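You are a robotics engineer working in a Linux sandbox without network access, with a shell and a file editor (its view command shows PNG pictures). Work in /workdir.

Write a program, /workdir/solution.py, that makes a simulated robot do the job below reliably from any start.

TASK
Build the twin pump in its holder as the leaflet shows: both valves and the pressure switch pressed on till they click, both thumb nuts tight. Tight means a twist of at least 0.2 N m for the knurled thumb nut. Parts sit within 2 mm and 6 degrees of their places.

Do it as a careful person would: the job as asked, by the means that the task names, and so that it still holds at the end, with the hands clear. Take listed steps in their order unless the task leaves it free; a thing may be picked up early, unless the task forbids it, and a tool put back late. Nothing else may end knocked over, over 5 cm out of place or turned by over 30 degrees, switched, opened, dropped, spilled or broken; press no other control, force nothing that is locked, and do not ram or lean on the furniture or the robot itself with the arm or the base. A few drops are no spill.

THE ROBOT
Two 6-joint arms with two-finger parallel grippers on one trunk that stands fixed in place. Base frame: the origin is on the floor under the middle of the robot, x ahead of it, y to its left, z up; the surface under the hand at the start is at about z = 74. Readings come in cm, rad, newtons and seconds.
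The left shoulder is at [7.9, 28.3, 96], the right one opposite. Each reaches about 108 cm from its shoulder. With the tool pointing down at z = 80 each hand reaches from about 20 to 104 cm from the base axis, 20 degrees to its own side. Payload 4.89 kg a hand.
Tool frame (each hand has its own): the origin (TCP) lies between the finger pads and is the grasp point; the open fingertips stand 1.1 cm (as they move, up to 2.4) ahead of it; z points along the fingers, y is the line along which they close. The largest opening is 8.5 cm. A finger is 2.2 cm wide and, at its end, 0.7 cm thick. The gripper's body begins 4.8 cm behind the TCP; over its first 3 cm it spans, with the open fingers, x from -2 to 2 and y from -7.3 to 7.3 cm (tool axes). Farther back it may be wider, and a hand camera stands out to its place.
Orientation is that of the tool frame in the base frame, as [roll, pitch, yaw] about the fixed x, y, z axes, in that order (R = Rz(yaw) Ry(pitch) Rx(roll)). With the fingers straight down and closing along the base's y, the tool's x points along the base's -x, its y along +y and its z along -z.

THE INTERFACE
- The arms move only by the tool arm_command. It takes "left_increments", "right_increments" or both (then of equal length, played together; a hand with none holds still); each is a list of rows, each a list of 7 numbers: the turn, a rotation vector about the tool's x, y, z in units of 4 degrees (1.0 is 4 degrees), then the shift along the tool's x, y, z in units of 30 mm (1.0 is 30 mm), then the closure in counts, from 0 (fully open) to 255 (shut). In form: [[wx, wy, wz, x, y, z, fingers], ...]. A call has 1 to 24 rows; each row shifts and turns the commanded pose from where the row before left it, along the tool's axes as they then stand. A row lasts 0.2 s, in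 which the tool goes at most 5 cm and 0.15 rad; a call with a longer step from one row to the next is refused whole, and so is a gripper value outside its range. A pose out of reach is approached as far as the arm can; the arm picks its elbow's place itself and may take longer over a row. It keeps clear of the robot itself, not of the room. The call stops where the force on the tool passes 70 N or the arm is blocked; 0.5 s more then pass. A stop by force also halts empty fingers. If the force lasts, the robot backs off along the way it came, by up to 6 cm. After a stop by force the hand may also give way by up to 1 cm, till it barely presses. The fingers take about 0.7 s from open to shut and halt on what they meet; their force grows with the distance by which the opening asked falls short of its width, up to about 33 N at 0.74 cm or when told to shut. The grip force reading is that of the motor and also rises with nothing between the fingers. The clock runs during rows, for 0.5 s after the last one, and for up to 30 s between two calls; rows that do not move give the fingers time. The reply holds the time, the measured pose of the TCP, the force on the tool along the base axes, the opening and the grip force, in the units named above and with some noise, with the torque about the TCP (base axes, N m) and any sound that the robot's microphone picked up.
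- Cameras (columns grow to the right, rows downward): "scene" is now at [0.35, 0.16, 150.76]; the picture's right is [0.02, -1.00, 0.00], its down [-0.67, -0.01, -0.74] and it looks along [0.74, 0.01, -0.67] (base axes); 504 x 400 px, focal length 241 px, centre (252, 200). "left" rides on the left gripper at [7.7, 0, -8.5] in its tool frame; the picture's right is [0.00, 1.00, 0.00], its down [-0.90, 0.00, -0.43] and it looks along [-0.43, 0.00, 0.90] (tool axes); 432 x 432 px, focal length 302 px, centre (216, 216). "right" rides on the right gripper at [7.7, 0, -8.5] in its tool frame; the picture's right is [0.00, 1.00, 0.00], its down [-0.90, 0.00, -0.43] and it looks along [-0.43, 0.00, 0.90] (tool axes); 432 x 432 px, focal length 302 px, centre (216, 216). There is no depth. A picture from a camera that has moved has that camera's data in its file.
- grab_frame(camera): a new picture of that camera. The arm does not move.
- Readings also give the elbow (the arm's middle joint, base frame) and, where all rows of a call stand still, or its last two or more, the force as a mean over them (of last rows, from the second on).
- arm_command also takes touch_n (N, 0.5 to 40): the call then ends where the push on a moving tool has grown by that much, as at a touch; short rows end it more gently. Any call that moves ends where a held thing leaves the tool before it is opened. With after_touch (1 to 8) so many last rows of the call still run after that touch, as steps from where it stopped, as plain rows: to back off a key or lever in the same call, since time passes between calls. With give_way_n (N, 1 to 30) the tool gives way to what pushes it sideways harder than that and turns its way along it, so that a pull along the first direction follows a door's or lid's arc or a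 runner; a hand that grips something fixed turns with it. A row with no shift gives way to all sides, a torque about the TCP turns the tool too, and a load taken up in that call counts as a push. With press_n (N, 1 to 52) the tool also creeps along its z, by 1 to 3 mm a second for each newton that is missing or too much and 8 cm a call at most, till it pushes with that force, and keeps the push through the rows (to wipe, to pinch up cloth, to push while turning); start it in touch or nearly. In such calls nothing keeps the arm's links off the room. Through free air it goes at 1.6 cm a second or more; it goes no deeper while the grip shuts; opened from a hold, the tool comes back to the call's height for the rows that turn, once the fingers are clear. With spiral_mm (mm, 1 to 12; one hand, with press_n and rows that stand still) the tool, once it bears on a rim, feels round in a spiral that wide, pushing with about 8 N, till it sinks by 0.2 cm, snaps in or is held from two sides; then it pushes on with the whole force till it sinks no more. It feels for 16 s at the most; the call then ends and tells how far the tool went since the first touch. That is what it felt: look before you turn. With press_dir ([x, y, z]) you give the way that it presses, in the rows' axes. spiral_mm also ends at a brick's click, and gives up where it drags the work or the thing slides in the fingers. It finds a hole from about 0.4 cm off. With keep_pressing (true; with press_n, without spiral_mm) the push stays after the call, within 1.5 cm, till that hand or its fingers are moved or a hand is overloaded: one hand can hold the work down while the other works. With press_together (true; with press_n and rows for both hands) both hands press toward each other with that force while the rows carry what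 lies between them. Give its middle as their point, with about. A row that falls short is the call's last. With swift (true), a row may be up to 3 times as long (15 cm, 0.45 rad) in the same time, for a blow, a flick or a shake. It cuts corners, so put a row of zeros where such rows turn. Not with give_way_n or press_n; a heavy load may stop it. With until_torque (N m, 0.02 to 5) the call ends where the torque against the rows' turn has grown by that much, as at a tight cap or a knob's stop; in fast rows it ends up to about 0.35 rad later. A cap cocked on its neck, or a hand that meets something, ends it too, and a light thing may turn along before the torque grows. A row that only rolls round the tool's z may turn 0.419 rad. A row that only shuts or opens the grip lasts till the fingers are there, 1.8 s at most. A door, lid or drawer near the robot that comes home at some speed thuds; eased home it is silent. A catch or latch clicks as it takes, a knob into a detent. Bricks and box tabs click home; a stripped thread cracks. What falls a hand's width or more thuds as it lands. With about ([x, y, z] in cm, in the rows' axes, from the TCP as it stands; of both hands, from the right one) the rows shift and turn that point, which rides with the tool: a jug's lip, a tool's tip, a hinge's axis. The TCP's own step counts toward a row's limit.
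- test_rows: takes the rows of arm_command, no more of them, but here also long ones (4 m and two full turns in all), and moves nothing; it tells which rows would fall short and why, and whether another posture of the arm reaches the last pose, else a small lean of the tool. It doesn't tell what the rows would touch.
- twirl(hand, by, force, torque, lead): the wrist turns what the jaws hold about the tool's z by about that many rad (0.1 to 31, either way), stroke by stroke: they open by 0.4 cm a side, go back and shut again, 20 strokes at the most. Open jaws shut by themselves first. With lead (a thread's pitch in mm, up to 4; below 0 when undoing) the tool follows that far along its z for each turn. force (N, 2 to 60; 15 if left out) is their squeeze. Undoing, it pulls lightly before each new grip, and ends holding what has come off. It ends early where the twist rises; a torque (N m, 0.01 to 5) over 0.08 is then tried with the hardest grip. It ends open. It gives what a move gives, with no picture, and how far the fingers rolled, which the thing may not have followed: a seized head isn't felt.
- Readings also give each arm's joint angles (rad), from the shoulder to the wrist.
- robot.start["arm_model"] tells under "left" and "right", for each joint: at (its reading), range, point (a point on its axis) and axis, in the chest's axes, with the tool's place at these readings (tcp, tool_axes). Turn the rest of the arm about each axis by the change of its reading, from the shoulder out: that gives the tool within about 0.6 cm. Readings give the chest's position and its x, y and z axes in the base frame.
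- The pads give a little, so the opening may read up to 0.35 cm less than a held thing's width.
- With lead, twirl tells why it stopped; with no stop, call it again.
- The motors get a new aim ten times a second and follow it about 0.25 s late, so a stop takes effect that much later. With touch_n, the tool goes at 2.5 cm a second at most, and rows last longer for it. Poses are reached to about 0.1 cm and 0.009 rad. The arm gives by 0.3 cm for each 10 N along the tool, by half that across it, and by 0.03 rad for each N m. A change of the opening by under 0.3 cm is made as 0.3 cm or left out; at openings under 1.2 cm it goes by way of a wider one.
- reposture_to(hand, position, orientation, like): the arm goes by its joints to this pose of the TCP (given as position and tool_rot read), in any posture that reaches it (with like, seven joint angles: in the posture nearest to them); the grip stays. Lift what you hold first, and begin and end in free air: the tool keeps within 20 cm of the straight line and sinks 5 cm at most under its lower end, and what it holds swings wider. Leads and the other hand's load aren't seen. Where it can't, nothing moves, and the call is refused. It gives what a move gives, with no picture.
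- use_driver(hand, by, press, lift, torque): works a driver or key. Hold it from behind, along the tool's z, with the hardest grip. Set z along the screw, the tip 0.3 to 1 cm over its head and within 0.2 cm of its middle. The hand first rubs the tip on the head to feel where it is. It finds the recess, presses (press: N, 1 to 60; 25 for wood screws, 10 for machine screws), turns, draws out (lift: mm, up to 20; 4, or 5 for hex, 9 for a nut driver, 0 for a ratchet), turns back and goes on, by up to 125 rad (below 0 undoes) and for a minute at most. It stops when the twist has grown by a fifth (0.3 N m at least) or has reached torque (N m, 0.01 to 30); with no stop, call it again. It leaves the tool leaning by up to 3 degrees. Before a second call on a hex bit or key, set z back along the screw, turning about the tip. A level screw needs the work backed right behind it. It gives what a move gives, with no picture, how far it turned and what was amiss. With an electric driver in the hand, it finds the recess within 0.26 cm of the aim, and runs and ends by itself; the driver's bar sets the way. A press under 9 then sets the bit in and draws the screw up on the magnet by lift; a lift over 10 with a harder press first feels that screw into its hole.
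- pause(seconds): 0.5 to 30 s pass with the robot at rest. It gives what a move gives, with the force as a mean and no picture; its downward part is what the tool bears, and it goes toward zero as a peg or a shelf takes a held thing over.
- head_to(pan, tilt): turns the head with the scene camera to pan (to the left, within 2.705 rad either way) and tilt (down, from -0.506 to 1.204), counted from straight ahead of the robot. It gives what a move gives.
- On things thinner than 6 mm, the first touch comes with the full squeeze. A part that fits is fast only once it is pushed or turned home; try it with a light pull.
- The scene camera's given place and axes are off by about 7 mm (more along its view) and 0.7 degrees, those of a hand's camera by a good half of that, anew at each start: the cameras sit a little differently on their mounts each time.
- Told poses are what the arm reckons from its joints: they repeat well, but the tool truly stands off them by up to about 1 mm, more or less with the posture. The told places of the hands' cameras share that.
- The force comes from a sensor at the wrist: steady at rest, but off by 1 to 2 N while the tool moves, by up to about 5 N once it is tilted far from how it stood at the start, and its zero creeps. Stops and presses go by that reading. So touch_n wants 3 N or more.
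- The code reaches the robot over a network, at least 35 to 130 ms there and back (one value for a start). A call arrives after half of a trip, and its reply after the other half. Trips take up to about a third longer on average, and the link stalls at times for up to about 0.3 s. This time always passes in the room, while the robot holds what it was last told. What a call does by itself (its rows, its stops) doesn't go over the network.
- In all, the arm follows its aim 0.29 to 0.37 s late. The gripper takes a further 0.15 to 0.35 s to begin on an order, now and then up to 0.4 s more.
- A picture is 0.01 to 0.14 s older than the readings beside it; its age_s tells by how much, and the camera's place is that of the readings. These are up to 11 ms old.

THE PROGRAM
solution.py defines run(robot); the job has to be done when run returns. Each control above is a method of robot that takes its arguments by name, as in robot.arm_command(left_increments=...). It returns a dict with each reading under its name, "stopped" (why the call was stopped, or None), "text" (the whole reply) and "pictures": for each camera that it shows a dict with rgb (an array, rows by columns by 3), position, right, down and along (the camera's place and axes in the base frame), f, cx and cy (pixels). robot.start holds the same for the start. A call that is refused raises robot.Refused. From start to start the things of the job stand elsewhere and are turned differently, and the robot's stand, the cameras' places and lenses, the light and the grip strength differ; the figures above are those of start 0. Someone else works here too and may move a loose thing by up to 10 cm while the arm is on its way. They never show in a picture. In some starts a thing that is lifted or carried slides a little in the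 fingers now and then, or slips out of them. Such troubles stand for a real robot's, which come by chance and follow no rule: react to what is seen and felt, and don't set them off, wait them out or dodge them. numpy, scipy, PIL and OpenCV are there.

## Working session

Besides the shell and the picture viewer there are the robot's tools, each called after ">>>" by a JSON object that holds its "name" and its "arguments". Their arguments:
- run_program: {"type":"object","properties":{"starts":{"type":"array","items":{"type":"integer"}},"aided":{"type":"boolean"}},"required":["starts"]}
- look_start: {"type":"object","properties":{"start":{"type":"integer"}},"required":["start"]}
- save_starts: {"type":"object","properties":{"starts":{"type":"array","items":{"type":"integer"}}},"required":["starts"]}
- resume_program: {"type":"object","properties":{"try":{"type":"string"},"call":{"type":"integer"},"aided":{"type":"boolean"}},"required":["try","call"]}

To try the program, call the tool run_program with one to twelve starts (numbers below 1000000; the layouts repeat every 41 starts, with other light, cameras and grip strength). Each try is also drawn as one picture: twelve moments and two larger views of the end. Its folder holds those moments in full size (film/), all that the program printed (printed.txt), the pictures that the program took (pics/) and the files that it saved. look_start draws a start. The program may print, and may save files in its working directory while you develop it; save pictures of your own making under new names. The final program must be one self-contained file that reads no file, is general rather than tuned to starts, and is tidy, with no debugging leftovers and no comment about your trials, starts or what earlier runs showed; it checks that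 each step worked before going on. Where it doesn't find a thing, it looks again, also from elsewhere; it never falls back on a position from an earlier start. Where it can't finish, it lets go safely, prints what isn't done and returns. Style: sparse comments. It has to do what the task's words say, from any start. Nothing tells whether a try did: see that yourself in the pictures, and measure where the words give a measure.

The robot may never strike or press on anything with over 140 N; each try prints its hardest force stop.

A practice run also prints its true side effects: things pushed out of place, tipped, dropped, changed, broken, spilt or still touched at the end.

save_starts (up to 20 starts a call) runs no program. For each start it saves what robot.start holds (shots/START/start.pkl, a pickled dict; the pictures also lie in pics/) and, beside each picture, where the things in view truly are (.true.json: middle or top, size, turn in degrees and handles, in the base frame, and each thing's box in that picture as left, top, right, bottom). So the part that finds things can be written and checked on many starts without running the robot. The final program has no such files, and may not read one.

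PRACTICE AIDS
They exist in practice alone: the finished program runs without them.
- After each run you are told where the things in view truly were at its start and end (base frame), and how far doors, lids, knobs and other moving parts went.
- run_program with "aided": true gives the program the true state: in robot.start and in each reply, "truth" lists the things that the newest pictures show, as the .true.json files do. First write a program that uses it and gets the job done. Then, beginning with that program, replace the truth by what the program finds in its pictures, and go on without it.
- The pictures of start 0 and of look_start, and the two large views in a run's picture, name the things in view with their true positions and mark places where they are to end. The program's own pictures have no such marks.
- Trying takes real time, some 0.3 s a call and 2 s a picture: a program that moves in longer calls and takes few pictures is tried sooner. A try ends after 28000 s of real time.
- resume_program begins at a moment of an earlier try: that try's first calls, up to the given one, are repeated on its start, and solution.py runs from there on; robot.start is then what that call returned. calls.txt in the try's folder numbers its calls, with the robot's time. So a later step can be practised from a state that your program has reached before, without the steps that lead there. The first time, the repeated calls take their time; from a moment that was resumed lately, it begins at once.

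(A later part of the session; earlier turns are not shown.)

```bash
s=s.replace("import gaussian_filter1d","import gaussian_filter, gaussian_filter1d")
s=s.replace('''    @cached_property
    def fine_skin''','''    @cached_property
    def hulls(self):
        return [np.vstack([s.outline(s.z0)[0], s.outline(s.z1)[0]]) for s in self.solids]

    @cached_property
    def fine_skin''')
open('s1_geometry.py','w').write(s)
E
cat > s4_arm.py <<'E'


# ---------------------------------------------------------------- the arms

DOWN = np.diag([-1.0, 1, -1, 1])
CAMERA, CAMERA_PITCH = np.array([7.7, 0, -8.5]), radians(25.5)
OPEN = 8.5


class Setback(Exception):
    """Something went wrong that another go may mend."""


class Unfinished(Exception):
    """The job cannot be finished."""


def tool_at(point, yaw, pitch=0.0):
    """Fingers down; at yaw 0 the camera is on the robot's side, and pitch leans the fingers away from it."""
    return shift(*point) @ turn(yaw * Z) @ turn(-pitch * Y) @ DOWN


def looking_at(point, distance, pitch, yaw):
    """The tool pose whose camera sees a point from pitch off the vertical, clear of the fingers."""
    pose = tool_at(point + distance * apply(turn(yaw * Z) @ turn(-pitch * Y), Z), yaw, pitch - CAMERA_PITCH + radians(6))
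    return pose @ shift(*-CAMERA)


def yaw_and_lean(pose):
    quat = Rotation.from_matrix((pose @ DOWN)[:3, :3]).as_quat()
    yaw = 2 * np.arctan2(quat[2], quat[3])
    return yaw, rotation_of(turn(-yaw * Z) @ pose @ DOWN)


class Arm:
    def __init__(self, robot, hand):
        self.robot, self.hand = robot, hand
        self.side = 1 if hand == 'left' else -1
        self.shoulder = np.array([6, 42 * self.side, 96])
        self.mount = np.eye(4)
        self.load = self.hold = None  # the thing in the fingers, and its pose in the tool frame
        self.read(robot.start)
        self.aim, self.opening = self.pose, OPEN

    def read(self, reply):
        self.pose = shift(*reply[self.hand + '_position'])
        self.pose[:3, :3] = Rotation.from_euler('xyz', reply[self.hand + '_tool_rot']).as_matrix()
        self.width = reply[self.hand + '_grip_width']
        self.squeeze = reply[self.hand + '_gripper_force']
        self.force = np.array(reply.get(self.hand + '_mean force', reply[self.hand + '_wrist_force']))
        self.stopped, self.heard = reply.get('stopped') or '', str(reply.get('heard') or '')

    def joints(self, pose):
        """The heading of the arm's plane, the two wrist joints, and how far the arm is stretched."""
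        wrist = pose[:3, 3] - 24.2 * pose[:3, 2]
        dx, dy, _ = wrist - self.shoulder
        heading = np.arctan2(dy, dx) + self.side * np.arcsin(min(1, 13.4 / np.hypot(dx, dy)))
        ahead, across = turn(heading * Z)[:3, :2].T
        inner = wrist - 10 * unit(np.cross(pose[:3, 2], across))
        return heading, wrist, inner, np.hypot((inner - self.shoulder) @ ahead, inner[2] - self.shoulder[2])

    def roll(self, pose):
        return wrap(yaw_and_lean(pose)[0] - self.joints(pose)[0])

    def reaches(self, pose):
        return 22 < self.joints(pose)[3] < 80.8 and abs(self.roll(pose)) < radians(155) and self.side * pose[1, 3] > -24

    def bulk(self, pose, opening):
        """Points on the pads, and on the rest of the hand and under the wrist."""
        pads, body = hand_points(round(opening, 1))
        heading, wrist, inner, _ = self.joints(pose)
        outward = self.side * turn(heading * Z)[:3, 1]
        hubs = np.array([wrist, inner, inner + 7 * outward, inner + 14 * outward])
        belly = np.array([(x, y, -6) for x in (-4, -2, 0, 2, 4) for y in (-4, -2, 0, 2, 4)])
        return apply(pose, pads), np.vstack([apply(pose, body), (hubs[:, None] + belly).reshape(-1, 3)])

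    def play(self, poses, **options):
        """Goes through the poses, a row each; returns why it stopped, if it did."""
        closure = float(np.clip(round(255 * (1 - self.opening / OPEN)), 0, 255))
        for first in range(0, len(poses), 24):
            rows = []
            for pose in poses[first:first + 24]:
                step, self.aim = inv(self.aim) @ pose, pose
                rows.append([*map(float, np.degrees(rotation_of(step)) / 4), *map(float, step[:3, 3] / 3), closure])
            self.read(self.robot.arm_command(**{self.hand + '_increments': rows}, **options))
            if self.stopped or norm(self.aim[:3, 3] - self.pose[:3, 3]) > 1.5:
                self.aim = self.pose
            if self.load and ('left the tool' in self.stopped or self.width < self.opening + 0.25):
                self.let_go().fell = True
                raise Setback('it slipped out of the fingers')
            if self.stopped:
                return self.stopped
        return ''

    def let_go(self):
        thing, self.load = self.load, None
        thing.pose = self.pose @ self.hold
        return thing

    def line(self, start, goal, step):
        """Poses from start to goal that turn the way the wrist can."""
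        (yaw0, lean0), (yaw1, lean1) = yaw_and_lean(start), yaw_and_lean(goal)
        sweep = self.roll(goal) + self.joints(goal)[0] - self.roll(start) - self.joints(start)[0]
        sweep = wrap(yaw1 - yaw0) if abs(wrap(sweep)) < 0.2 else sweep
        way = goal[:3, 3] - start[:3, 3]
        count = int(np.ceil(max(norm(way) / step, np.hypot(sweep, norm(lean1 - lean0)) / 0.13, 0.01)))
        return [shift(*start[:3, 3] + t * way) @ turn((yaw0 + t * sweep) * Z) @ turn(lean0 + t * (lean1 - lean0)) @ DOWN
                for t in np.arange(1, count + 1) / count]

    def within_reach(self, pose):
        while self.joints(pose)[3] > 81.0:
            pose = shift(*0.2 * unit((self.shoulder - pose[:3, 3])[:2])) @ pose
        return pose

    def follow(self, corners, step):
        poses = [self.aim]
        for corner in corners:
            poses += self.line(poses[-1], self.within_reach(corner), step)
        if self.play(poses[1:] + poses[-1:]):
            raise Setback('the arm was stopped on its way')

    def move(self, goal, step=2.0):
        self.follow([goal], step)

    def rise(self, height, step=1.5):
        self.move(shift(z=height) @ self.aim, step)

    def travel(self, goal, relief):
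        """Goes to a pose, over whatever stands in the way."""
        path = [self.aim] + self.line(self.aim, goal, 1.8)
        heights = []
        for pose in path:
            points = [*self.bulk(pose, self.width), *self.bulk(pose, max(self.opening, 0))]
            if self.load:
                points.append(apply(pose @ self.hold, self.load.kind.shape.skin))
            heights.append(pose[2, 3] + max(0, 1.6 - relief.gap(np.vstack(points), 1.5)))
        heights = np.minimum(np.maximum.accumulate(heights), np.maximum.accumulate(heights[::-1])[::-1])
        near = np.abs(np.subtract.outer(*[np.arange(len(path))] * 2))
        heights = np.max(heights - 1.8 * np.maximum(near - 1, 0), 1)
        path = [shift(z=z - pose[2, 3]) @ pose for pose, z in zip(path, heights)]
        self.follow([path[0], *path[:-1:2], path[-1], path[-1], goal], 4.0)
        self.correct(goal, 0.2)

    def correct(self, goal, tolerance):
        """Nudges the aim until the measured pose is the goal."""
        for _ in range(3):
            error = inv(self.pose) @ goal
            if abs(error[:2, 3]).max() < tolerance and abs(error[2, 3]) < 0.2 and norm(rotation_of(error)) < tolerance / 8:
                break
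            self.move(self.aim @ error)
        self.aim = goal if norm(goal[:3, 3] - self.pose[:3, 3]) < 0.3 else self.pose

    def feel(self, goal, force, step=0.25):
        """Goes toward a pose until it touches; returns whether it did."""
        poses = self.line(self.aim, goal, step)
        start, way = self.aim, goal[:3, 3] - self.aim[:3, 3]
        stopped = self.play(poses + poses[-1:], touch_n=force)
        if stopped:
            self.aim = shift(*unit(way) * ((self.pose - start)[:3, 3] @ unit(way)) - way) @ goal
        return bool(stopped)

    def grip(self, opening):
        self.opening = opening
        self.play([self.aim])

    def press(self, force, **options):
        """Pushes along the tool, then eases off; returns whether a click was heard."""
        start = self.aim
        self.play([start] * 12, press_n=force, **options)
        heard, sag = self.heard, 0.05 * max(self.force[2], 0)
        self.aim = self.pose @ shift(z=sag)
        self.play([self.aim @ shift(z=-0.85 * sag)])
        return 'snap' in heard or 'click' in heard

    def view(self):
        picture = self.robot.grab_frame(camera=self.hand)['pictures'][self.hand]
        return View(picture, self.pose, self.width, self.mount)
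E
cat > s5_job.py <<'E'


# ---------------------------------------------------------------- grasps

PITCH_RANGE = radians(-55), radians(42)


@dataclass
class Grasp:
    cost: float
    arm: Arm
    pose: np.ndarray
    width: float
    opening: float
    square: bool  # whether the part can be fitted from this grasp


def grasp_options(thing, arms):
    kind = thing.kind
    spins = radians(np.arange(0, 360, 15)) if kind.round else np.array([0, pi]) + pi / 2 * (kind is GASKET)
    offsets = [0, 0.35, -0.35, 0.7, -0.7] + [2, -2, 3.5, -3.5] * (kind is MOTOR)
    leans = [0] if kind.round else radians([0, 6, -6, 12, -12, 18, -18])
    for (zone, (width, level, depth)), spin, pitch, lean in product(
            enumerate(kind.grips), spins, radians(np.arange(-180, 180, 6)), leans):
        base = thing.pose @ tool_at(level * Z, spin, pitch) @ turn(lean * X)
        if base[2, 2] > -0.55 or abs(base[2, 1]) > (0.6 if pitch == 0 else 0.33):
            continue
        crooked = zone > 0 or pitch != 0 or lean != 0
        cost = (3 * crooked + zone + 2 * abs(pitch) + 10 * abs(pitch - np.clip(pitch, *PITCH_RANGE))
                + 8 * abs(lean) + 2 * abs(base[2, 1]))
        base = base @ shift(z=depth - tip_lead(width))
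        for arm in arms:
            if arm.joints(base)[3] > 85:
                continue
            effort = 0.15 * abs(arm.roll(base) + arm.side * 0.8) + 0.02 * arm.joints(base)[3] + 0.3 * (arm is not arms[0])
            for offset, back in product(offsets, (-0.3, 0, 0.12, 0.24) if crooked else (0, 0.12, 0.24)):
                yield Grasp(cost + effort + 1.5 * abs(offset) + 4 * back + 1.2 * crooked, arm, base @ shift(offset, 0, -back),
                            width, 0.0, not crooked and abs(offset) < 1)


def best_grasp(thing, arms, relief):
    """The least awkward grasp that is in reach and clear of everything; None if there is none."""
    best, local, shape = None, inv(thing.pose), thing.kind.shape
    for grasp in sorted(grasp_options(thing, arms), key=lambda g: g.cost):
        if best and grasp.cost >= best.cost:
            break
        pads, body = hand_points(round(grasp.width + 0.2, 1))
        if (relief.gap(apply(grasp.pose, pads), 0.1) < 0.07 or not grasp.arm.reaches(grasp.pose)
                or relief.gap(apply(grasp.pose, body), 0.5) < 0.3
                or shape.distance(apply(local @ grasp.pose, pads)).min() < 0.02
                or shape.distance(apply(local @ grasp.pose, body)).min() < 0.5):
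            continue
        for extra, cost in ((1.6, 0.0), (1.0, 0.3), (0.5, 1.0)):
            pads, body = grasp.arm.bulk(grasp.pose, grasp.width + extra)
            if relief.gap(pads, 0.1) > 0.07 and relief.gap(body, 0.5) > 0.3:
                cost += grasp.cost + (relief.gap(pads, 0.5) < 0.07) + 0.7 * (relief.gap(body, 1.5) < 1)
                if not best or cost < best.cost:
                    best = Grasp(cost, grasp.arm, grasp.pose, grasp.width, grasp.width + extra, grasp.square)
    return best


# ---------------------------------------------------------------- the job

class Job:
    def __init__(self, robot):
        self.robot = robot
        self.arms = [Arm(robot, 'left'), Arm(robot, 'right')]  # the one at work comes first
        self.ground = np.full((2, 2), TABLE + 15, np.float32)
        self.loose, self.pump = [], []
        self.todo = list(STEPS)

    def others(self, thing=None):
        held = [arm.load for arm in self.arms]
        return [t for t in self.pump + self.loose if t is not thing and t not in held]

    def relief(self, without=None, cell=0.1):
        return Relief(self.others(without), self.ground, cell)

    def park(self, arm):
        arm.travel(tool_at([45, 45 * arm.side, 100], 0), self.relief(cell=0.5))

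    def go(self, arm, pose):
        if arm is not self.arms[0]:
            self.park(self.arms[0])
            self.arms.reverse()
        arm.travel(pose, self.relief(cell=0.5))

    def look(self, arm, pose):
        arm.opening = OPEN
        self.go(arm, pose)
        return arm.view()

    # ------------------------------------------------------------ finding

    def scan(self, yaw=0.0):
        """Pictures of the whole table."""
        views = []
        for arm in list(self.arms):
            columns = [45, 27, 9]
            for x, pitch in ((48, 0), (62, 0), (76, 0), (88, radians(15))):
                for y in columns:
                    pose = shift(x, y * arm.side, 96) @ turn(-pitch * Y) @ tool_at([0, 0, 0], yaw * arm.side)
                    views.append(self.look(arm, arm.within_reach(pose)))
                columns.reverse()
        return views

    def survey(self):
        """Finds the holder, corrects both cameras on it and maps the table."""
        self.park(self.arms[1])
        for yaw in (0, -1, 1):
            views = self.scan(yaw)
            options = [standing(HOLDER, pose, views, span=1.5) for pose in blobs(HOLDER, views, [72, 0], (30, 45), TABLE, 3)]
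            for holder in sorted((t for t in options if t.score > 0.2), key=lambda t: -t.score)[:2]:
                close = self.calibrate_on(holder)
                if close:
                    self.pump = [holder]
                    self.loose = find_things(views + close, [75, 0], (42, 60), self.pump)
                    self.ground = ground_heights(views, self.others())
                    return
        raise Unfinished('the holder was not found')

    def calibrate_on(self, holder):
        views = []
        for arm in list(self.arms):
            poses = [looking_at(apply(holder.pose, 4 * Z), distance, radians(pitch), radians(yaw)) for distance, pitch, yaw in
                     ((25, 20, 0), (25, 35, 60), (24, 12, 110), (26, 40, 0), (25, 35, -60), (24, 12, -110))]
            own = [self.look(arm, pose) for pose in poses if arm.reaches(pose)]
            arm.mount[:] = np.eye(4)
            if len(own) < 3:
                return []
            holder.pose, score = calibrate(arm.mount, own, holder.pose)
            if score < 0.6:
                arm.mount[:] = np.eye(4)
                return []
            views += own
        return views

    def views_of(self, point, distance, count, without=None):
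        """Pictures of a place from different sides, as far as reach and the things around allow."""
        relief, options = self.relief(without, 0.5), []
        solid = self.relief(cell=0.5)
        for arm, (far, pitch, cost), yaw in product(
                self.arms, ((0, 28, 0), (5, 28, 0.6), (3, 14, 0.8), (5, 42, 1.0), (10, 25, 1.4), (10, 52, 2)), radians(np.arange(0, 360, 20))):
            pose = looking_at(point, distance + far, radians(pitch), yaw)
            if arm.reaches(pose) and solid.gap(np.vstack(arm.bulk(pose, OPEN)), 1.5) > 1.6:
                ray = apply(pose, CAMERA) - point
                blocked = relief.gap(point + np.linspace(2.0, 16, 30)[:, None] * unit(ray), 0.5) < 0
                effort = 0.15 * abs(arm.roll(pose) - arm.roll(arm.pose)) + 0.02 * norm((point - arm.shoulder)[:2])
                options.append((cost + 4 * blocked + effort, arm, pose, unit(ray)))
        views, rays = [], []
        while options and len(views) < count:
            def price(option):
                alike = sum(max(0, 0.55 - norm(option[3] - ray)) for ray in rays)
                return option[0] + 8 * alike + (3 if views else 0.3) * (option[1] is not self.arms[0])
            _, arm, pose, ray = min(options, key=price)
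            views.append(self.look(arm, pose))
            rays.append(ray)
        return views

    def inspect(self, thing):
        """Measures a thing closely; returns whether it is there."""
        views = self.views_of(thing.middle, 17 if thing.kind.round else 21, 3 if thing.fell else 2, thing)
        found = recognise(thing, views, self.others(thing), self.relief(thing)) if views else None
        if found:
            thing.pose, thing.score, thing.fell = found.pose, found.score, False
        return bool(found)

    def remap(self, views, centre, span):
        """Finds the loose things of an area anew."""
        inside = [t for t in self.loose if (abs(t.middle - centre)[:2] < np.subtract(span, 2)).all()]
        gone = [t for t in inside if standing(t.kind, t.pose, views, self.others(t), 0.3).score < 0.25]
        self.loose = [t for t in self.loose if t not in gone]
        for thing in find_things(views, centre, span, self.others()):
            thing.fell = True
            self.loose.append(thing)

    def candidates(self, kind, last):
        """Where a part of this kind may be, the likeliest first, looking ever farther afield."""
        def known():
            near = last.middle if last else self.pump[0].middle
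            return sorted((t for t in self.loose if t.kind is kind), key=lambda t: norm(t.middle - near))

        def search(views, centre, span):
            before = list(self.loose)
            self.remap(views, centre, span)
            yield from (t for t in known() if t not in before)
            for place in lumps(kind, views, centre, max(span), self.others(), self.relief(), 3):
                self.loose.append(Thing(kind, shift(*place - kind.shape.middle), fell=True))
                yield self.loose[-1]

        first = [last] if last else known()[:1]
        yield from first
        for thing in first:
            centre = np.append(thing.middle[:2], TABLE + 1)
            yield from search(self.views_of(centre, 30, 3), centre, (18, 18))
        for yaw in (0, -1, 1):
            yield from search(self.scan(yaw), np.array([73, 0, TABLE]), (45, 62))
            yield from known()

    def locate(self, kind, last=None):
        if last and last.fell:
            points = apply(last.pose, kind.shape.skin)
            last.pose = shift(z=-self.relief(last).gap(points, 0.1)) @ last.pose
        for thing in self.candidates(kind, last):
            if self.inspect(thing):
                return thing
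            self.loose.remove(thing)
        raise Unfinished(f'no {kind.name} was found')

    # ------------------------------------------------------------ handling

    def pick(self, thing):
        grasp = best_grasp(thing, self.arms, self.relief(thing))
        if not grasp:
            raise Setback('there is no room to take it')
        arm, kind = grasp.arm, thing.kind
        arm.opening = grasp.opening
        self.go(arm, arm.within_reach(grasp.pose @ shift(z=-3)))
        now = standing(kind, thing.pose, [arm.view()], self.others(thing), 0.3)
        if now.score < 0.35 and tilt_of(thing.pose) < 1:
            raise Setback('it has moved')
        goal = now.pose @ inv(thing.pose) @ grasp.pose if now.score > 0.5 and not kind.round else grasp.pose
        if now.score > 0.5 and kind.round:
            goal = shift(*(now.middle - thing.middle)) @ grasp.pose
            thing.pose = shift(*(now.middle - thing.middle)) @ thing.pose
        elif now.score > 0.5:
            thing.pose = now.pose
        if arm.feel(goal, 8, 0.5) and norm((arm.pose - goal)[:3, 3]) > 0.25:
            raise Setback('the fingers met something')
        arm.grip(max(grasp.width - 1, 0.2))
        if abs(arm.width - grasp.width) > 0.45:
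            arm.grip(grasp.opening)
            raise Setback('the fingers missed it')
        arm.load, arm.hold = thing, inv(arm.pose) @ thing.pose
        arm.hold[1, 3] -= apply(arm.hold, kind.grips[0][1] * Z)[1]
        self.weigh_up(arm, grasp)
        arm.rise(2.0, 0.7)
        return grasp

    def weigh_up(self, arm, grasp):
        """Notes how the part sits in the fingers while it still rests on the table."""
        pose = arm.pose @ arm.hold
        seen = sightings(arm.load.kind, pose, [arm.view()], held=True)
        self.bias = np.zeros(3)
        if seen and grasp.square:
            pose = refine(slide(pose, seen, 0.2), seen, spans=(2, 1.5))
            arm.hold = inv(arm.pose) @ pose
            self.bias = (inv(arm.pose) @ refine(pose, seen, (1, 1, 1, 1e-5, 1e-5, 0.2)) - arm.hold)[:3, 3]

    def release(self, arm, extra):
        thing = arm.let_go()
        arm.grip(arm.width + extra)
        arm.move(arm.aim @ shift(z=-3), 1.0)
        return thing

    def set_down(self, arm):
        """Stands the held part on a clear spot in easy reach, as upright as the hand can."""
        shape, relief, here = arm.load.kind.shape, self.relief(cell=0.5), (arm.pose @ arm.hold)[:3, 3]
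        up = arm.hold[:3, 2]
        pitch = np.arctan2(-up[0], -up[2])
        lying = turn((pitch - np.clip(pitch, *PITCH_RANGE)) * inv(arm.hold)[:3, 1])
        lying = shift(z=-apply(lying, shape.skin)[:, 2].min()) @ lying
        spots = np.array([(x, y * arm.side, TABLE) for x in range(48, 88, 2) for y in range(-12, 48, 2)], float)
        spots = spots[relief.over(spots, round(min(shape.radius, 4) + 2.5)) > -0.1]
        crowded = relief.over(spots + 5 * Z, 11) < 0
        order = norm(spots - here, axis=1) + 20 * crowded + 5 * np.maximum(norm((spots - arm.shoulder)[:, :2], axis=1) - 82, 0)
        for spot in spots[np.argsort(order)]:
            poses = [shift(*spot) @ turn(yaw * Z) @ lying @ inv(arm.hold) for yaw in radians(np.arange(0, 360, 20))]
            for pose in sorted(filter(arm.reaches, poses), key=lambda p: abs(arm.roll(p) - arm.roll(arm.pose))):
                if (relief.gap(arm.bulk(pose, arm.width + 1.5)[1], 1.5) > 0.2
                        and relief.gap(apply(pose @ arm.hold, shape.skin), 2.5) > -0.1):
                    self.go(arm, shift(z=1.7) @ pose)
                    arm.feel(shift(z=-0.03) @ pose, 4)
                    thing = self.release(arm, 1.5)
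                    thing.fell = tilt_of(lying) > 0.1
                    return
        raise Unfinished('there is no room to put a part down')

    # ------------------------------------------------------------ fitting

    def guide(self, step):
        nominal = apply(self.pump[0].pose, step.place * X)
        return min((t for t in self.pump if t.kind is step.guide), key=lambda t: norm((t.middle - nominal)[:2]))

    def seat(self, step):
        guide, along = self.guide(step), yaw_of(self.pump[0].pose)
        top = apply(guide.pose, guide.kind.face * Z)
        if guide.kind.round:
            return shift(*top[:2], TABLE + step.height) @ turn(along * Z)
        along += wrap(yaw_of(guide.pose) - along, pi)
        return shift(*top[:2], TABLE + step.height) @ turn(along * Z) @ shift(step.place)

    def seated(self, thing, step):
        error = inv(self.seat(step)) @ thing.pose
        above = 0.25 + step.short * (step.kind is not GASKET)
        return norm(error[:2, 3]) < 0.3 and -0.3 < error[2, 3] < above and tilt_of(error) < radians(6)

    def tool_for(self, arm, step):
        """The tool pose at which the held part is home, with the hand between the studs."""
        seat = self.seat(step)
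        want = yaw_of(seat) + pi / 2 * (step.kind is GASKET)
        want = min((want, want + pi), key=lambda yaw: abs(arm.roll(tool_at(seat[:3, 3], yaw))))
        spin = wrap(want - yaw_and_lean(seat @ inv(arm.hold))[0])
        return seat @ turn((spin if step.kind.round else pi * round(spin / pi)) * Z) @ inv(arm.hold)

    def line_up(self, arm, step):
        """From beside the pump, measures the seat and how the part now sits in the fingers."""
        over = shift(z=step.entry + 1.7) @ self.tool_for(arm, step)
        asides = [(-7, 0)] if step.kind is GASKET else [(-4.5, 6.5), (-4.5, -6.5)]
        poses = [over @ shift(*aside) for aside in asides]
        self.go(arm, min(poses, key=lambda p: norm((p - arm.pose)[:3, 3]) + 100 * (not arm.reaches(p))))
        view, guide = arm.view(), self.guide(step)
        fresh = standing(guide.kind, guide.pose, [view], self.others(guide) + [Thing(step.kind, arm.pose @ arm.hold)], 0.25)
        if fresh.score > 0.4:
            guide.pose = fresh.pose
        self.remeasure(arm, view)

    def remeasure(self, arm, view):
        kind, before = arm.load.kind, arm.pose @ arm.hold
        seen = sightings(kind, before, [view], held=True)
        if not seen:
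            return
        pose = refine(slide(before, seen, 0.7), seen, spans=(3, 2, 1.5))
        if norm((pose - before)[:3, 3]) > 0.07 or edge_score(pose, seen) < 0.5:
            pose = refine(pose, seen, (1, 1, 1, 0.1, 0.1, 0.2))
            if edge_score(pose, seen) < 0.45 or pose[:3, 2] @ before[:3, 2] < np.cos(radians(8)):
                raise Setback('it has turned in the fingers')
            pose = shift(*-arm.pose[:3, :3] @ self.bias) @ pose
        arm.hold = inv(arm.pose) @ pose

    def lower(self, arm, home, step):
        """Lowers the part by feel; returns whether it got to its seat."""
        for force in (4, 6, 8):
            before = arm.pose[2, 3]
            arm.feel(shift(z=home[2, 3] + step.short - 0.3 - arm.aim[2, 3]) @ arm.aim, force)
            if arm.pose[2, 3] - home[2, 3] < step.short + min(0.25, (step.entry - step.short) / 2):
                return True
            if force > 4 and before - arm.pose[2, 3] < 0.08:
                break
        return False

    def insert(self, arm, step):
        self.line_up(arm, step)
        home = self.tool_for(arm, step)
        for nudge in ((0, 0), (0.12, 0), (-0.12, 0), (0, 0.12), (0, -0.12), (0.24, 0), (-0.24, 0)):
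            over = shift(z=step.entry + 0.45) @ home @ shift(*nudge)
            if nudge == (0, 0):
                self.go(arm, over)
            else:
                arm.rise(over[2, 3] - arm.aim[2, 3])
                arm.move(over)
            arm.correct(over, 0.055)
            if self.lower(arm, home, step):
                self.clicked = step.kind is VALVE and any(arm.press(force) for force in (20, 32))
                return self.release(arm, 0.9)
        arm.rise(step.entry + 1)
        raise Setback('it does not go in')

    def recover(self):
        arm = self.arms[0]
        if arm.load:
            self.set_down(arm)
        else:
            arm.move(arm.aim @ shift(z=-3))

    def fit(self, step):
        """Brings a part to its seat, however often it has to be taken up again."""
        thing = None
        for _ in range(12):
            try:
                if self.arms[0].load:
                    self.set_down(self.arms[0])
                thing = self.locate(step.kind, thing if thing in self.loose else None)
                if self.seated(thing, step):
                    thing.pose = levelled(thing.pose @ shift(z=thing.kind.face), TABLE + step.height)
                    self.loose.remove(thing)
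                    self.pump.append(thing)
                    return thing
                grasp = self.pick(thing)
                if grasp.square:
                    self.insert(grasp.arm, step)
            except Setback as setback:
                print(f'{step.kind.name}: {setback}; trying again')
        raise Unfinished(f'the {step.kind.name} would not go to its place')

    def tool_over(self, arm, thing, height):
        yaw = yaw_of(self.pump[0].pose)
        poses = [tool_at(thing.pose[:3, 3] + height * Z, yaw + k * pi) for k in (0, 1)]
        return min(poses, key=lambda pose: abs(arm.roll(pose)))

    def click_home(self, thing):
        arm = self.arms[0]
        arm.grip(0)
        top = self.tool_over(arm, thing, thing.kind.shape.top + tip_lead(0))
        self.go(arm, shift(z=1.7) @ top)
        arm.feel(shift(z=-0.3) @ top, 4)
        clicked = 'snap' in arm.heard or any(arm.press(force) for force in (25, 38, 52, 52))
        arm.rise(3)
        if not clicked:
            raise Unfinished(f'the {thing.kind.name} did not click')

    def tighten(self, nut, above):
        arm = self.arms[0]
        width, level, depth = NUT.grips[0]
        arm.opening = width + 1.2
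        grip = self.tool_over(arm, nut, above + level - depth + tip_lead(width))
        self.go(arm, shift(z=2.5) @ grip)
        arm.feel(grip, 8, 0.5)
        for _ in range(6):
            arm.read(self.robot.twirl(hand=arm.hand, by=31, lead=1.0, torque=0.35))
            arm.aim = arm.pose
            if arm.stopped:
                break
        tight = 'rose to the torque' in arm.stopped
        arm.grip(width + 1.2)
        arm.rise(3)
        if not tight:
            raise Unfinished('a thumb nut did not come tight')

    def make_room(self):
        """Moves parts away from the holder that the growing pump would wall in."""
        holder = self.pump[0].pose
        built = [Thing(s.kind, holder @ shift(s.place, 0, s.height)) for s in STEPS]
        for thing in list(self.loose):
            near = HOLDER.shape.distance(apply(inv(holder) @ thing.pose, thing.kind.shape.skin)).min() < 3
            if not near or thing.kind in (BOARD, MOTOR):
                continue
            earlier = built[:[t.kind for t in built].index(thing.kind) + thing.kind.count - 1]
            grasp = best_grasp(thing, self.arms, Relief(self.others(thing) + earlier, self.ground))
            if grasp and grasp.square and thing.kind is not VALVE:
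                continue
            try:
                self.set_down(self.pick(self.locate(thing.kind, thing)).arm)
            except Setback as setback:
                print(f'{thing.kind.name}: {setback}')

    def build(self):
        self.survey()
        self.make_room()
        while self.todo:
            step, self.clicked = self.todo[0], False
            thing = self.fit(step)
            if step.kind in (VALVE, SWITCH) and not self.clicked:
                self.click_home(thing)
            if step.kind is NUT:
                self.tighten(thing, step.short)
            self.todo.pop(0)


def run(robot):
    job = Job(robot)
    try:
        job.build()
        print('The pump is built.')
    except (Unfinished, Setback, robot.Refused) as trouble:
        print(f'Stopped: {trouble}. Not done: ' + ', '.join(step.kind.name for step in job.todo))
    job.park(job.arms[0])
E
cat > ../dev/hook.py <<'E'


# ======== development hook
import builtins,pickle,time,traceback,sys
np.set_printoptions(precision=2,suppress=True,linewidth=200)
_LOG=open('log.txt','w');_S=dict(t=0,n=0,calls=0,truth=None)
def log(*a): builtins.print(f"{_S['t']:.0f}#{_S['calls']}",*a,file=_LOG,flush=True)
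def print(*a): log('PRINT',*a);builtins.print(*a)
def ps(T): return f"{T[:3,3]} y{np.degrees(yaw_of(T)):.1f} t{np.degrees(tilt_of(T)):.1f}"
def ts(T):
    y,l=yaw_and_lean(T);return f"{T[:3,3]} y{np.degrees(wrap(y)):.1f} l{np.degrees(l[:2]).round(1)}"
def hs(H): return f"{H[:3,3]} up{np.degrees(H[:2,2]).round(1)} y{np.degrees(wrap(yaw_of(H),pi/2)):.1f}"
def tru(kind,p):
    key={'motor unit':'motor unit','pump head':'pump head','thumb nut':'nut'}.get(kind.name,kind.name)
    c=[t for t in _S['truth'] or [] if key in t['name']]
    if not c: return ''
    t=min(c,key=lambda t:norm(np.array(t['centre'][:2])-p[:2]))
    return f"TRUE {t['centre'][:2]} {t['foot_top_z'][0]} y{t['yaw']:.0f} t{t['tilt']}"
def wrapm(cls,name,after=None,before=None):
    f=getattr(cls,name) if cls else globals()[name]
    def g(*a,**k):
        if before: before(*a,**k)
        r=f(*a,**k)
        if after: after(r,*a,**k)
        return r
    setattr(cls,name,g) if cls else globals().__setitem__(name,g)
def _read(r,s,rep):
    _S['t']=rep['clock'];_S['calls']+=rep is not s.robot.start
    if (s.stopped and 'changed by as much' not in s.stopped) or s.heard or 'strokes' in rep: log('   !',s.hand,s.stopped[:130],s.heard,rep.get('fingers rolled',''),ts(s.pose),s.width,s.force)
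wrapm(Arm,'read',_read)
def _view(s):
    rep=s.robot.grab_frame(camera=s.hand);pic=rep['pictures'][s.hand];_S['truth']=rep.get('truth');_S['calls']+=1
    v=View(pic,s.pose,s.width,s.mount);v.n=_S['n'];_S['n']+=1
    f=sys._getframe(1);tag=f.f_code.co_name if f.f_code.co_name!='look' else f.f_back.f_code.co_name
    J=_S['job'];tl=lambda L:[(t.kind.name,t.pose,t.fell) for t in L]
    pickle.dump(dict(pic=dict(pic,rgb=cv2.imencode('.png',pic['rgb'])[1]),tool=s.pose,w=s.width,mount=s.mount,cam=s.hand,tag=tag,truth=_S['truth'],pump=tl(J.pump),loose=tl(J.loose),load=s.load and s.load.kind.name,hold=s.hold),open(f'v{v.n:03d}.pkl','wb'))
    return v
Arm.view=_view
wrapm(Job,'__init__',lambda r,s,robot:_S.update(job=s))
wrapm(None,'calibrate',lambda r,m,v,h:log('calibrated',ps(r[0]),round(r[1],2),m[:3,3],np.degrees(rotation_of(m))))
def _surv(r,s):
    np.save('ground.npy',s.ground);log('MAP',len(s.loose),'; '.join(f'{t.kind.name} {t.pose[:2,3].round()} {t.score:.2f}' for t in s.loose))
wrapm(Job,'survey',_surv)
wrapm(Job,'fit',before=lambda s,st:log('==',st.kind.name,st.place))
wrapm(None,'recognise',lambda r,g,V,*a:log(' seen',[v.n for v in V],g.kind.name,'fell'*g.fell,r and f'{ps(r.pose)} s{r.score:.2f}',tru(g.kind,(r or g).middle)))
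wrapm(None,'find_things',lambda r,V,c,sp,k:len(k)>1 and log(' found',V[0].n,V[-1].n,'; '.join(f'{t.kind.name} {t.pose[:2,3].round()} {t.score:.2f}' for t in r)))
wrapm(None,'best_grasp',lambda g,t,*a:log(' grasp',t.kind.name,g and f'{g.arm.hand} c{g.cost:.1f} {ts(g.pose)} open{g.opening:.1f} {"square" if g.square else "CROOKED"}'))
wrapm(Job,'weigh_up',lambda r,s,a,g:log(' held',_S['n']-1,hs(a.hold),'w',a.width,'bias',s.bias),lambda s,a,g:_S.update(h0=a.hold.copy()))
wrapm(Job,'remeasure',lambda r,s,a,v:log(' hover',v.n,hs(a.hold),'w',a.width,'world',ps(a.pose@a.hold),tru(a.load.kind,a.pose[:3,3])))
wrapm(Job,'line_up',lambda r,s,a,st:log(' seat',ps(s.seat(st)),'moved',(s.seat(st)-_S['seat'])[:2,3],tru(st.guide,s.seat(st)[:3,3])),lambda s,a,st:_S.update(seat=s.seat(st)))
wrapm(Job,'lower',lambda r,s,a,h,st:log(' lower','ok' if r else 'STUCK',(a.pose-h)[:3,3],np.degrees(rotation_of(inv(h)@a.pose)).round(1),'F',a.force))
wrapm(Job,'seated',lambda r,s,t,st:norm((s.seat(st)-t.pose)[:2,3])<3 and log(' SEATED' if r else ' NOT SEATED',ps(inv(s.seat(st))@t.pose)))
wrapm(Arm,'press',lambda r,s,f,**k:log(' press',f,r,s.pose[:3,3],s.force))
wrapm(Job,'set_down',lambda r,s,a:log(' set down',ts(a.pose)))
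_run=run
def run(robot):
    t=time.process_time()
    try: (globals().get('experiment') or _run)(robot)
    except Exception: log(traceback.format_exc());builtins.print('CRASH')
    log('END cpu',round(time.process_time()-t))
E
cat > ../dev/mk <<'E'
#!/bin/bash
cd /workdir; cat src/s[0-9]*.py dev/hook.py $@ > solution.py
E
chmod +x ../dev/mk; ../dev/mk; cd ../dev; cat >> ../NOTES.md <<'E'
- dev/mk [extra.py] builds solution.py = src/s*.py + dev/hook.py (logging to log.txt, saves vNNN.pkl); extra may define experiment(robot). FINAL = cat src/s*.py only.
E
cat > t5.py <<'E'
from lib import *
M=pickle.load(open('mounts018.pkl','rb'));out=[]
class Rb: start=pickle.load(open('/workdir/shots/0/start.pkl','rb'))
arms=[Arm(Rb,'left'),Arm(Rb,'right')]
for s in map(int,sys.argv[1:]):
    V,m=oldviews(f'018_start{s}',M[s]);t0=time.time()
    h=max([standing(HOLDER,p,V,span=1.5) for p in blobs(HOLDER,V,[75,0],(45,64),TABLE,3)],key=lambda t:t.score)
    T=find_things(V,[75,0],(42,60),[h]);G=ground_heights(V[:24],T+[h]);print(s,len(T),round(time.time()-t0))
    R=Relief(T+[h],G,.2);out.append(cv2.applyColorMap((np.sqrt((R.map-74).clip(0,27)/27)*255).astype('uint8')[::-1,::-1],cv2.COLORMAP_TURBO)[...,::-1])
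    for t in T:
        if t.kind is BOARD: continue
        t0=time.time();g=best_grasp(t,arms,Relief([x for x in T+[h] if x is not t],G))
        if not g or g.cost>2.5: print('  ',t.kind.name,t.pose[:3,3],round(t.score,2),g and (g.arm.hand,round(g.cost,1),np.degrees(yaw_and_lean(g.pose)[0]).round(),np.degrees(yaw_and_lean(g.pose)[1]).round(),(inv(g.pose)@t.pose)[:3,3],g.opening),round(time.time()-t0,1))
save('t',tile(out,3))
E
python t5.py 3 18 23
```

```text
3 20 10
   drive housing [ 55.033 -26.859  74.   ] 0.73 None 4.1
   umbrella valve [103.161 -32.478  74.   ] 0.82 ('right', np.float64(6.8), np.float64(45.0), array([ -0., -42.,  -0.]), array([1.073, 0.   , 2.553]), 2.8) 0.4
   valve plate [90.238  2.662 74.   ] 0.75 ('left', np.float64(4.8), np.float64(-60.0), array([-0., -6., -0.]), array([ 0.105, -0.   ,  2.505]), 6.15) 0.6
18 20 9
   drive housing [ 60.404 -30.603  74.   ] 0.73 None 2.8
   motor unit [99.603 29.41  74.   ] 0.39 ('left', np.float64(6.3), np.float64(-6.0), array([ -0., -12.,   0.]), array([1.279, 0.   , 7.206]), 6.800000000000001) 0.2
   thumb nut [69.555 -7.864 74.   ] 0.85 ('left', np.float64(3.3), np.float64(0.0), array([0., 0., 0.]), array([0.   , 0.   , 3.067]), 4.16) 0.4
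   drive hub [ 79.037 -10.647  74.   ] 0.77 ('right', np.float64(9.5), np.float64(0.0), array([-0.,  6., -0.]), array([0.643, 0.   , 2.733]), 3.6) 0.7
   valve plate [97.149  7.947 74.   ] 0.65 ('left', np.float64(5.2), np.float64(-45.0), array([  0., -18.,   0.]), array([0.309, 0.   , 2.462]), 6.15) 0.4
   valve plate [96.582 -0.816 74.   ] 0.62 ('left', np.float64(6.0), np.float64(-45.0), array([  0., -24.,  -0.]), array([0.757, 0.   , 2.424]), 6.15) 0.4
23 20 9
   gasket [106.624 -17.347  75.7  ] 0.71 ('right', np.float64(7.5), np.float64(5.0), array([  0., -42.,  -0.]), array([0.834, 0.   , 1.929]), 3.0) 0.2
   drive housing [ 70.399 -23.223  74.   ] 0.69 None 4.2
   umbrella valve [94.613 -7.217 74.   ] 0.76 ('right', np.float64(6.5), np.float64(60.0), array([  0., -12.,   0.]), array([0.225, 0.   , 3.106]), 2.8) 0.5
   drive hub [90.898  2.583 74.   ] 0.62 ('left', np.float64(6.0), np.float64(-60.0), array([ 0., -6.,  0.]), array([0.057, 0.   , 2.613]), 3.6) 0.3
```

View /workdir/pics/t.png

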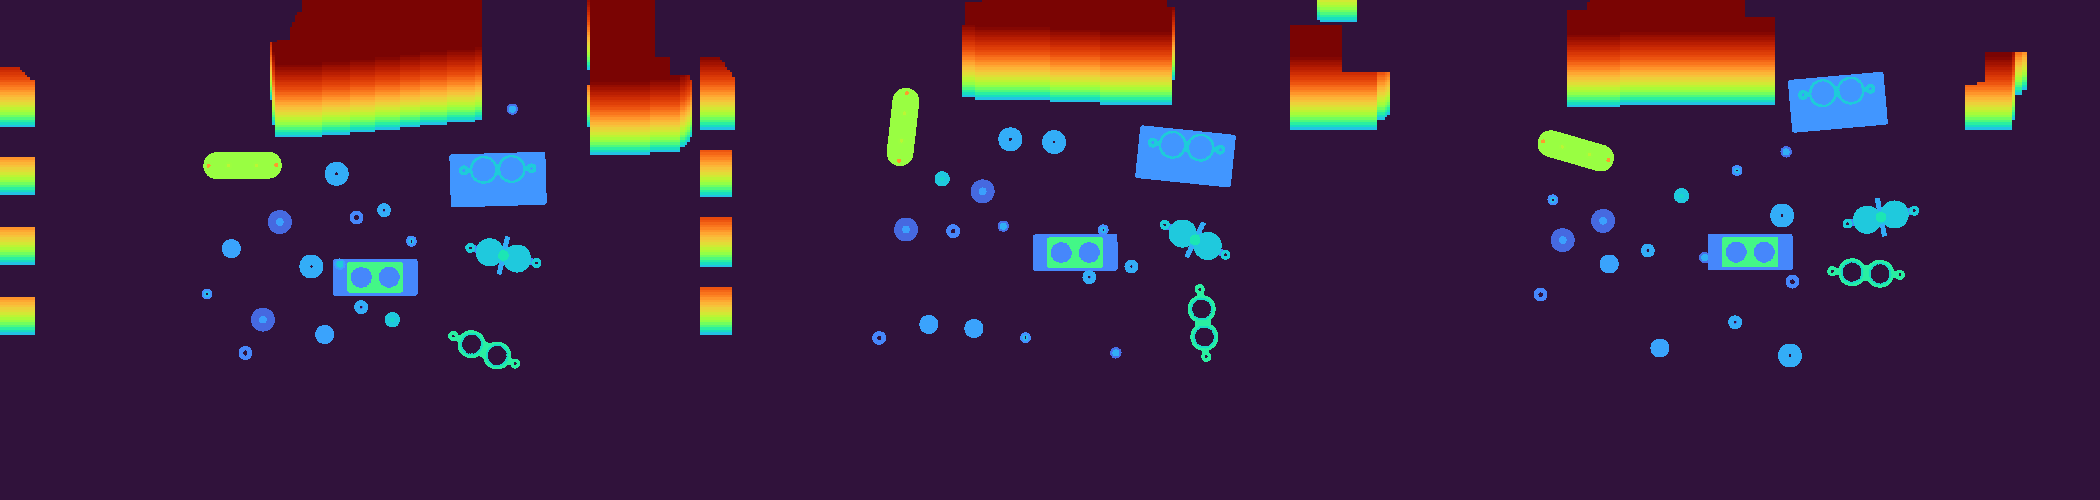

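```bash
cd /workdir && ls && ls dev src runs | head -100 && wc -l src/*.py dev/*.py
```

```text
dev
pics
runs
shots
solution.py
src
start0
tab.py
dev:
base0.py
base1.py
cal_l0.npy
cal_r0.npy
f1.py
f2.py
fit.py
hook.py
lg
lib.py
mk
mounts018.pkl
proto.py
t1.py
t2.py
t3.py
t4.py
t5.py
util.py

runs:
002_start1
004_start0
005_start0
006_start0
007_start0
008_start0
009_start0
010_start0
011_start0
012_start0
013_start0
014_start0
015_start0
016_start0
017_start0
018_start15
018_start18
018_start19
018_start23
018_start27
018_start3
018_start5
018_start6

src:
s1_geometry.py
s2_parts.py
s3_vision.py
s4_arm.py
s5_job.py
  209 src/s1_geometry.py
  127 src/s2_parts.py
  373 src/s3_vision.py
  177 src/s4_arm.py
  457 src/s5_job.py
   49 dev/base0.py
   74 dev/base1.py
   21 dev/f1.py
   43 dev/f2.py
   53 dev/fit.py
   60 dev/hook.py
   32 dev/lib.py
   43 dev/proto.py
   20 dev/t1.py
   13 dev/t2.py
   30 dev/t3.py
   18 dev/t4.py
   14 dev/t5.py
   22 dev/util.py
 1835 total
```

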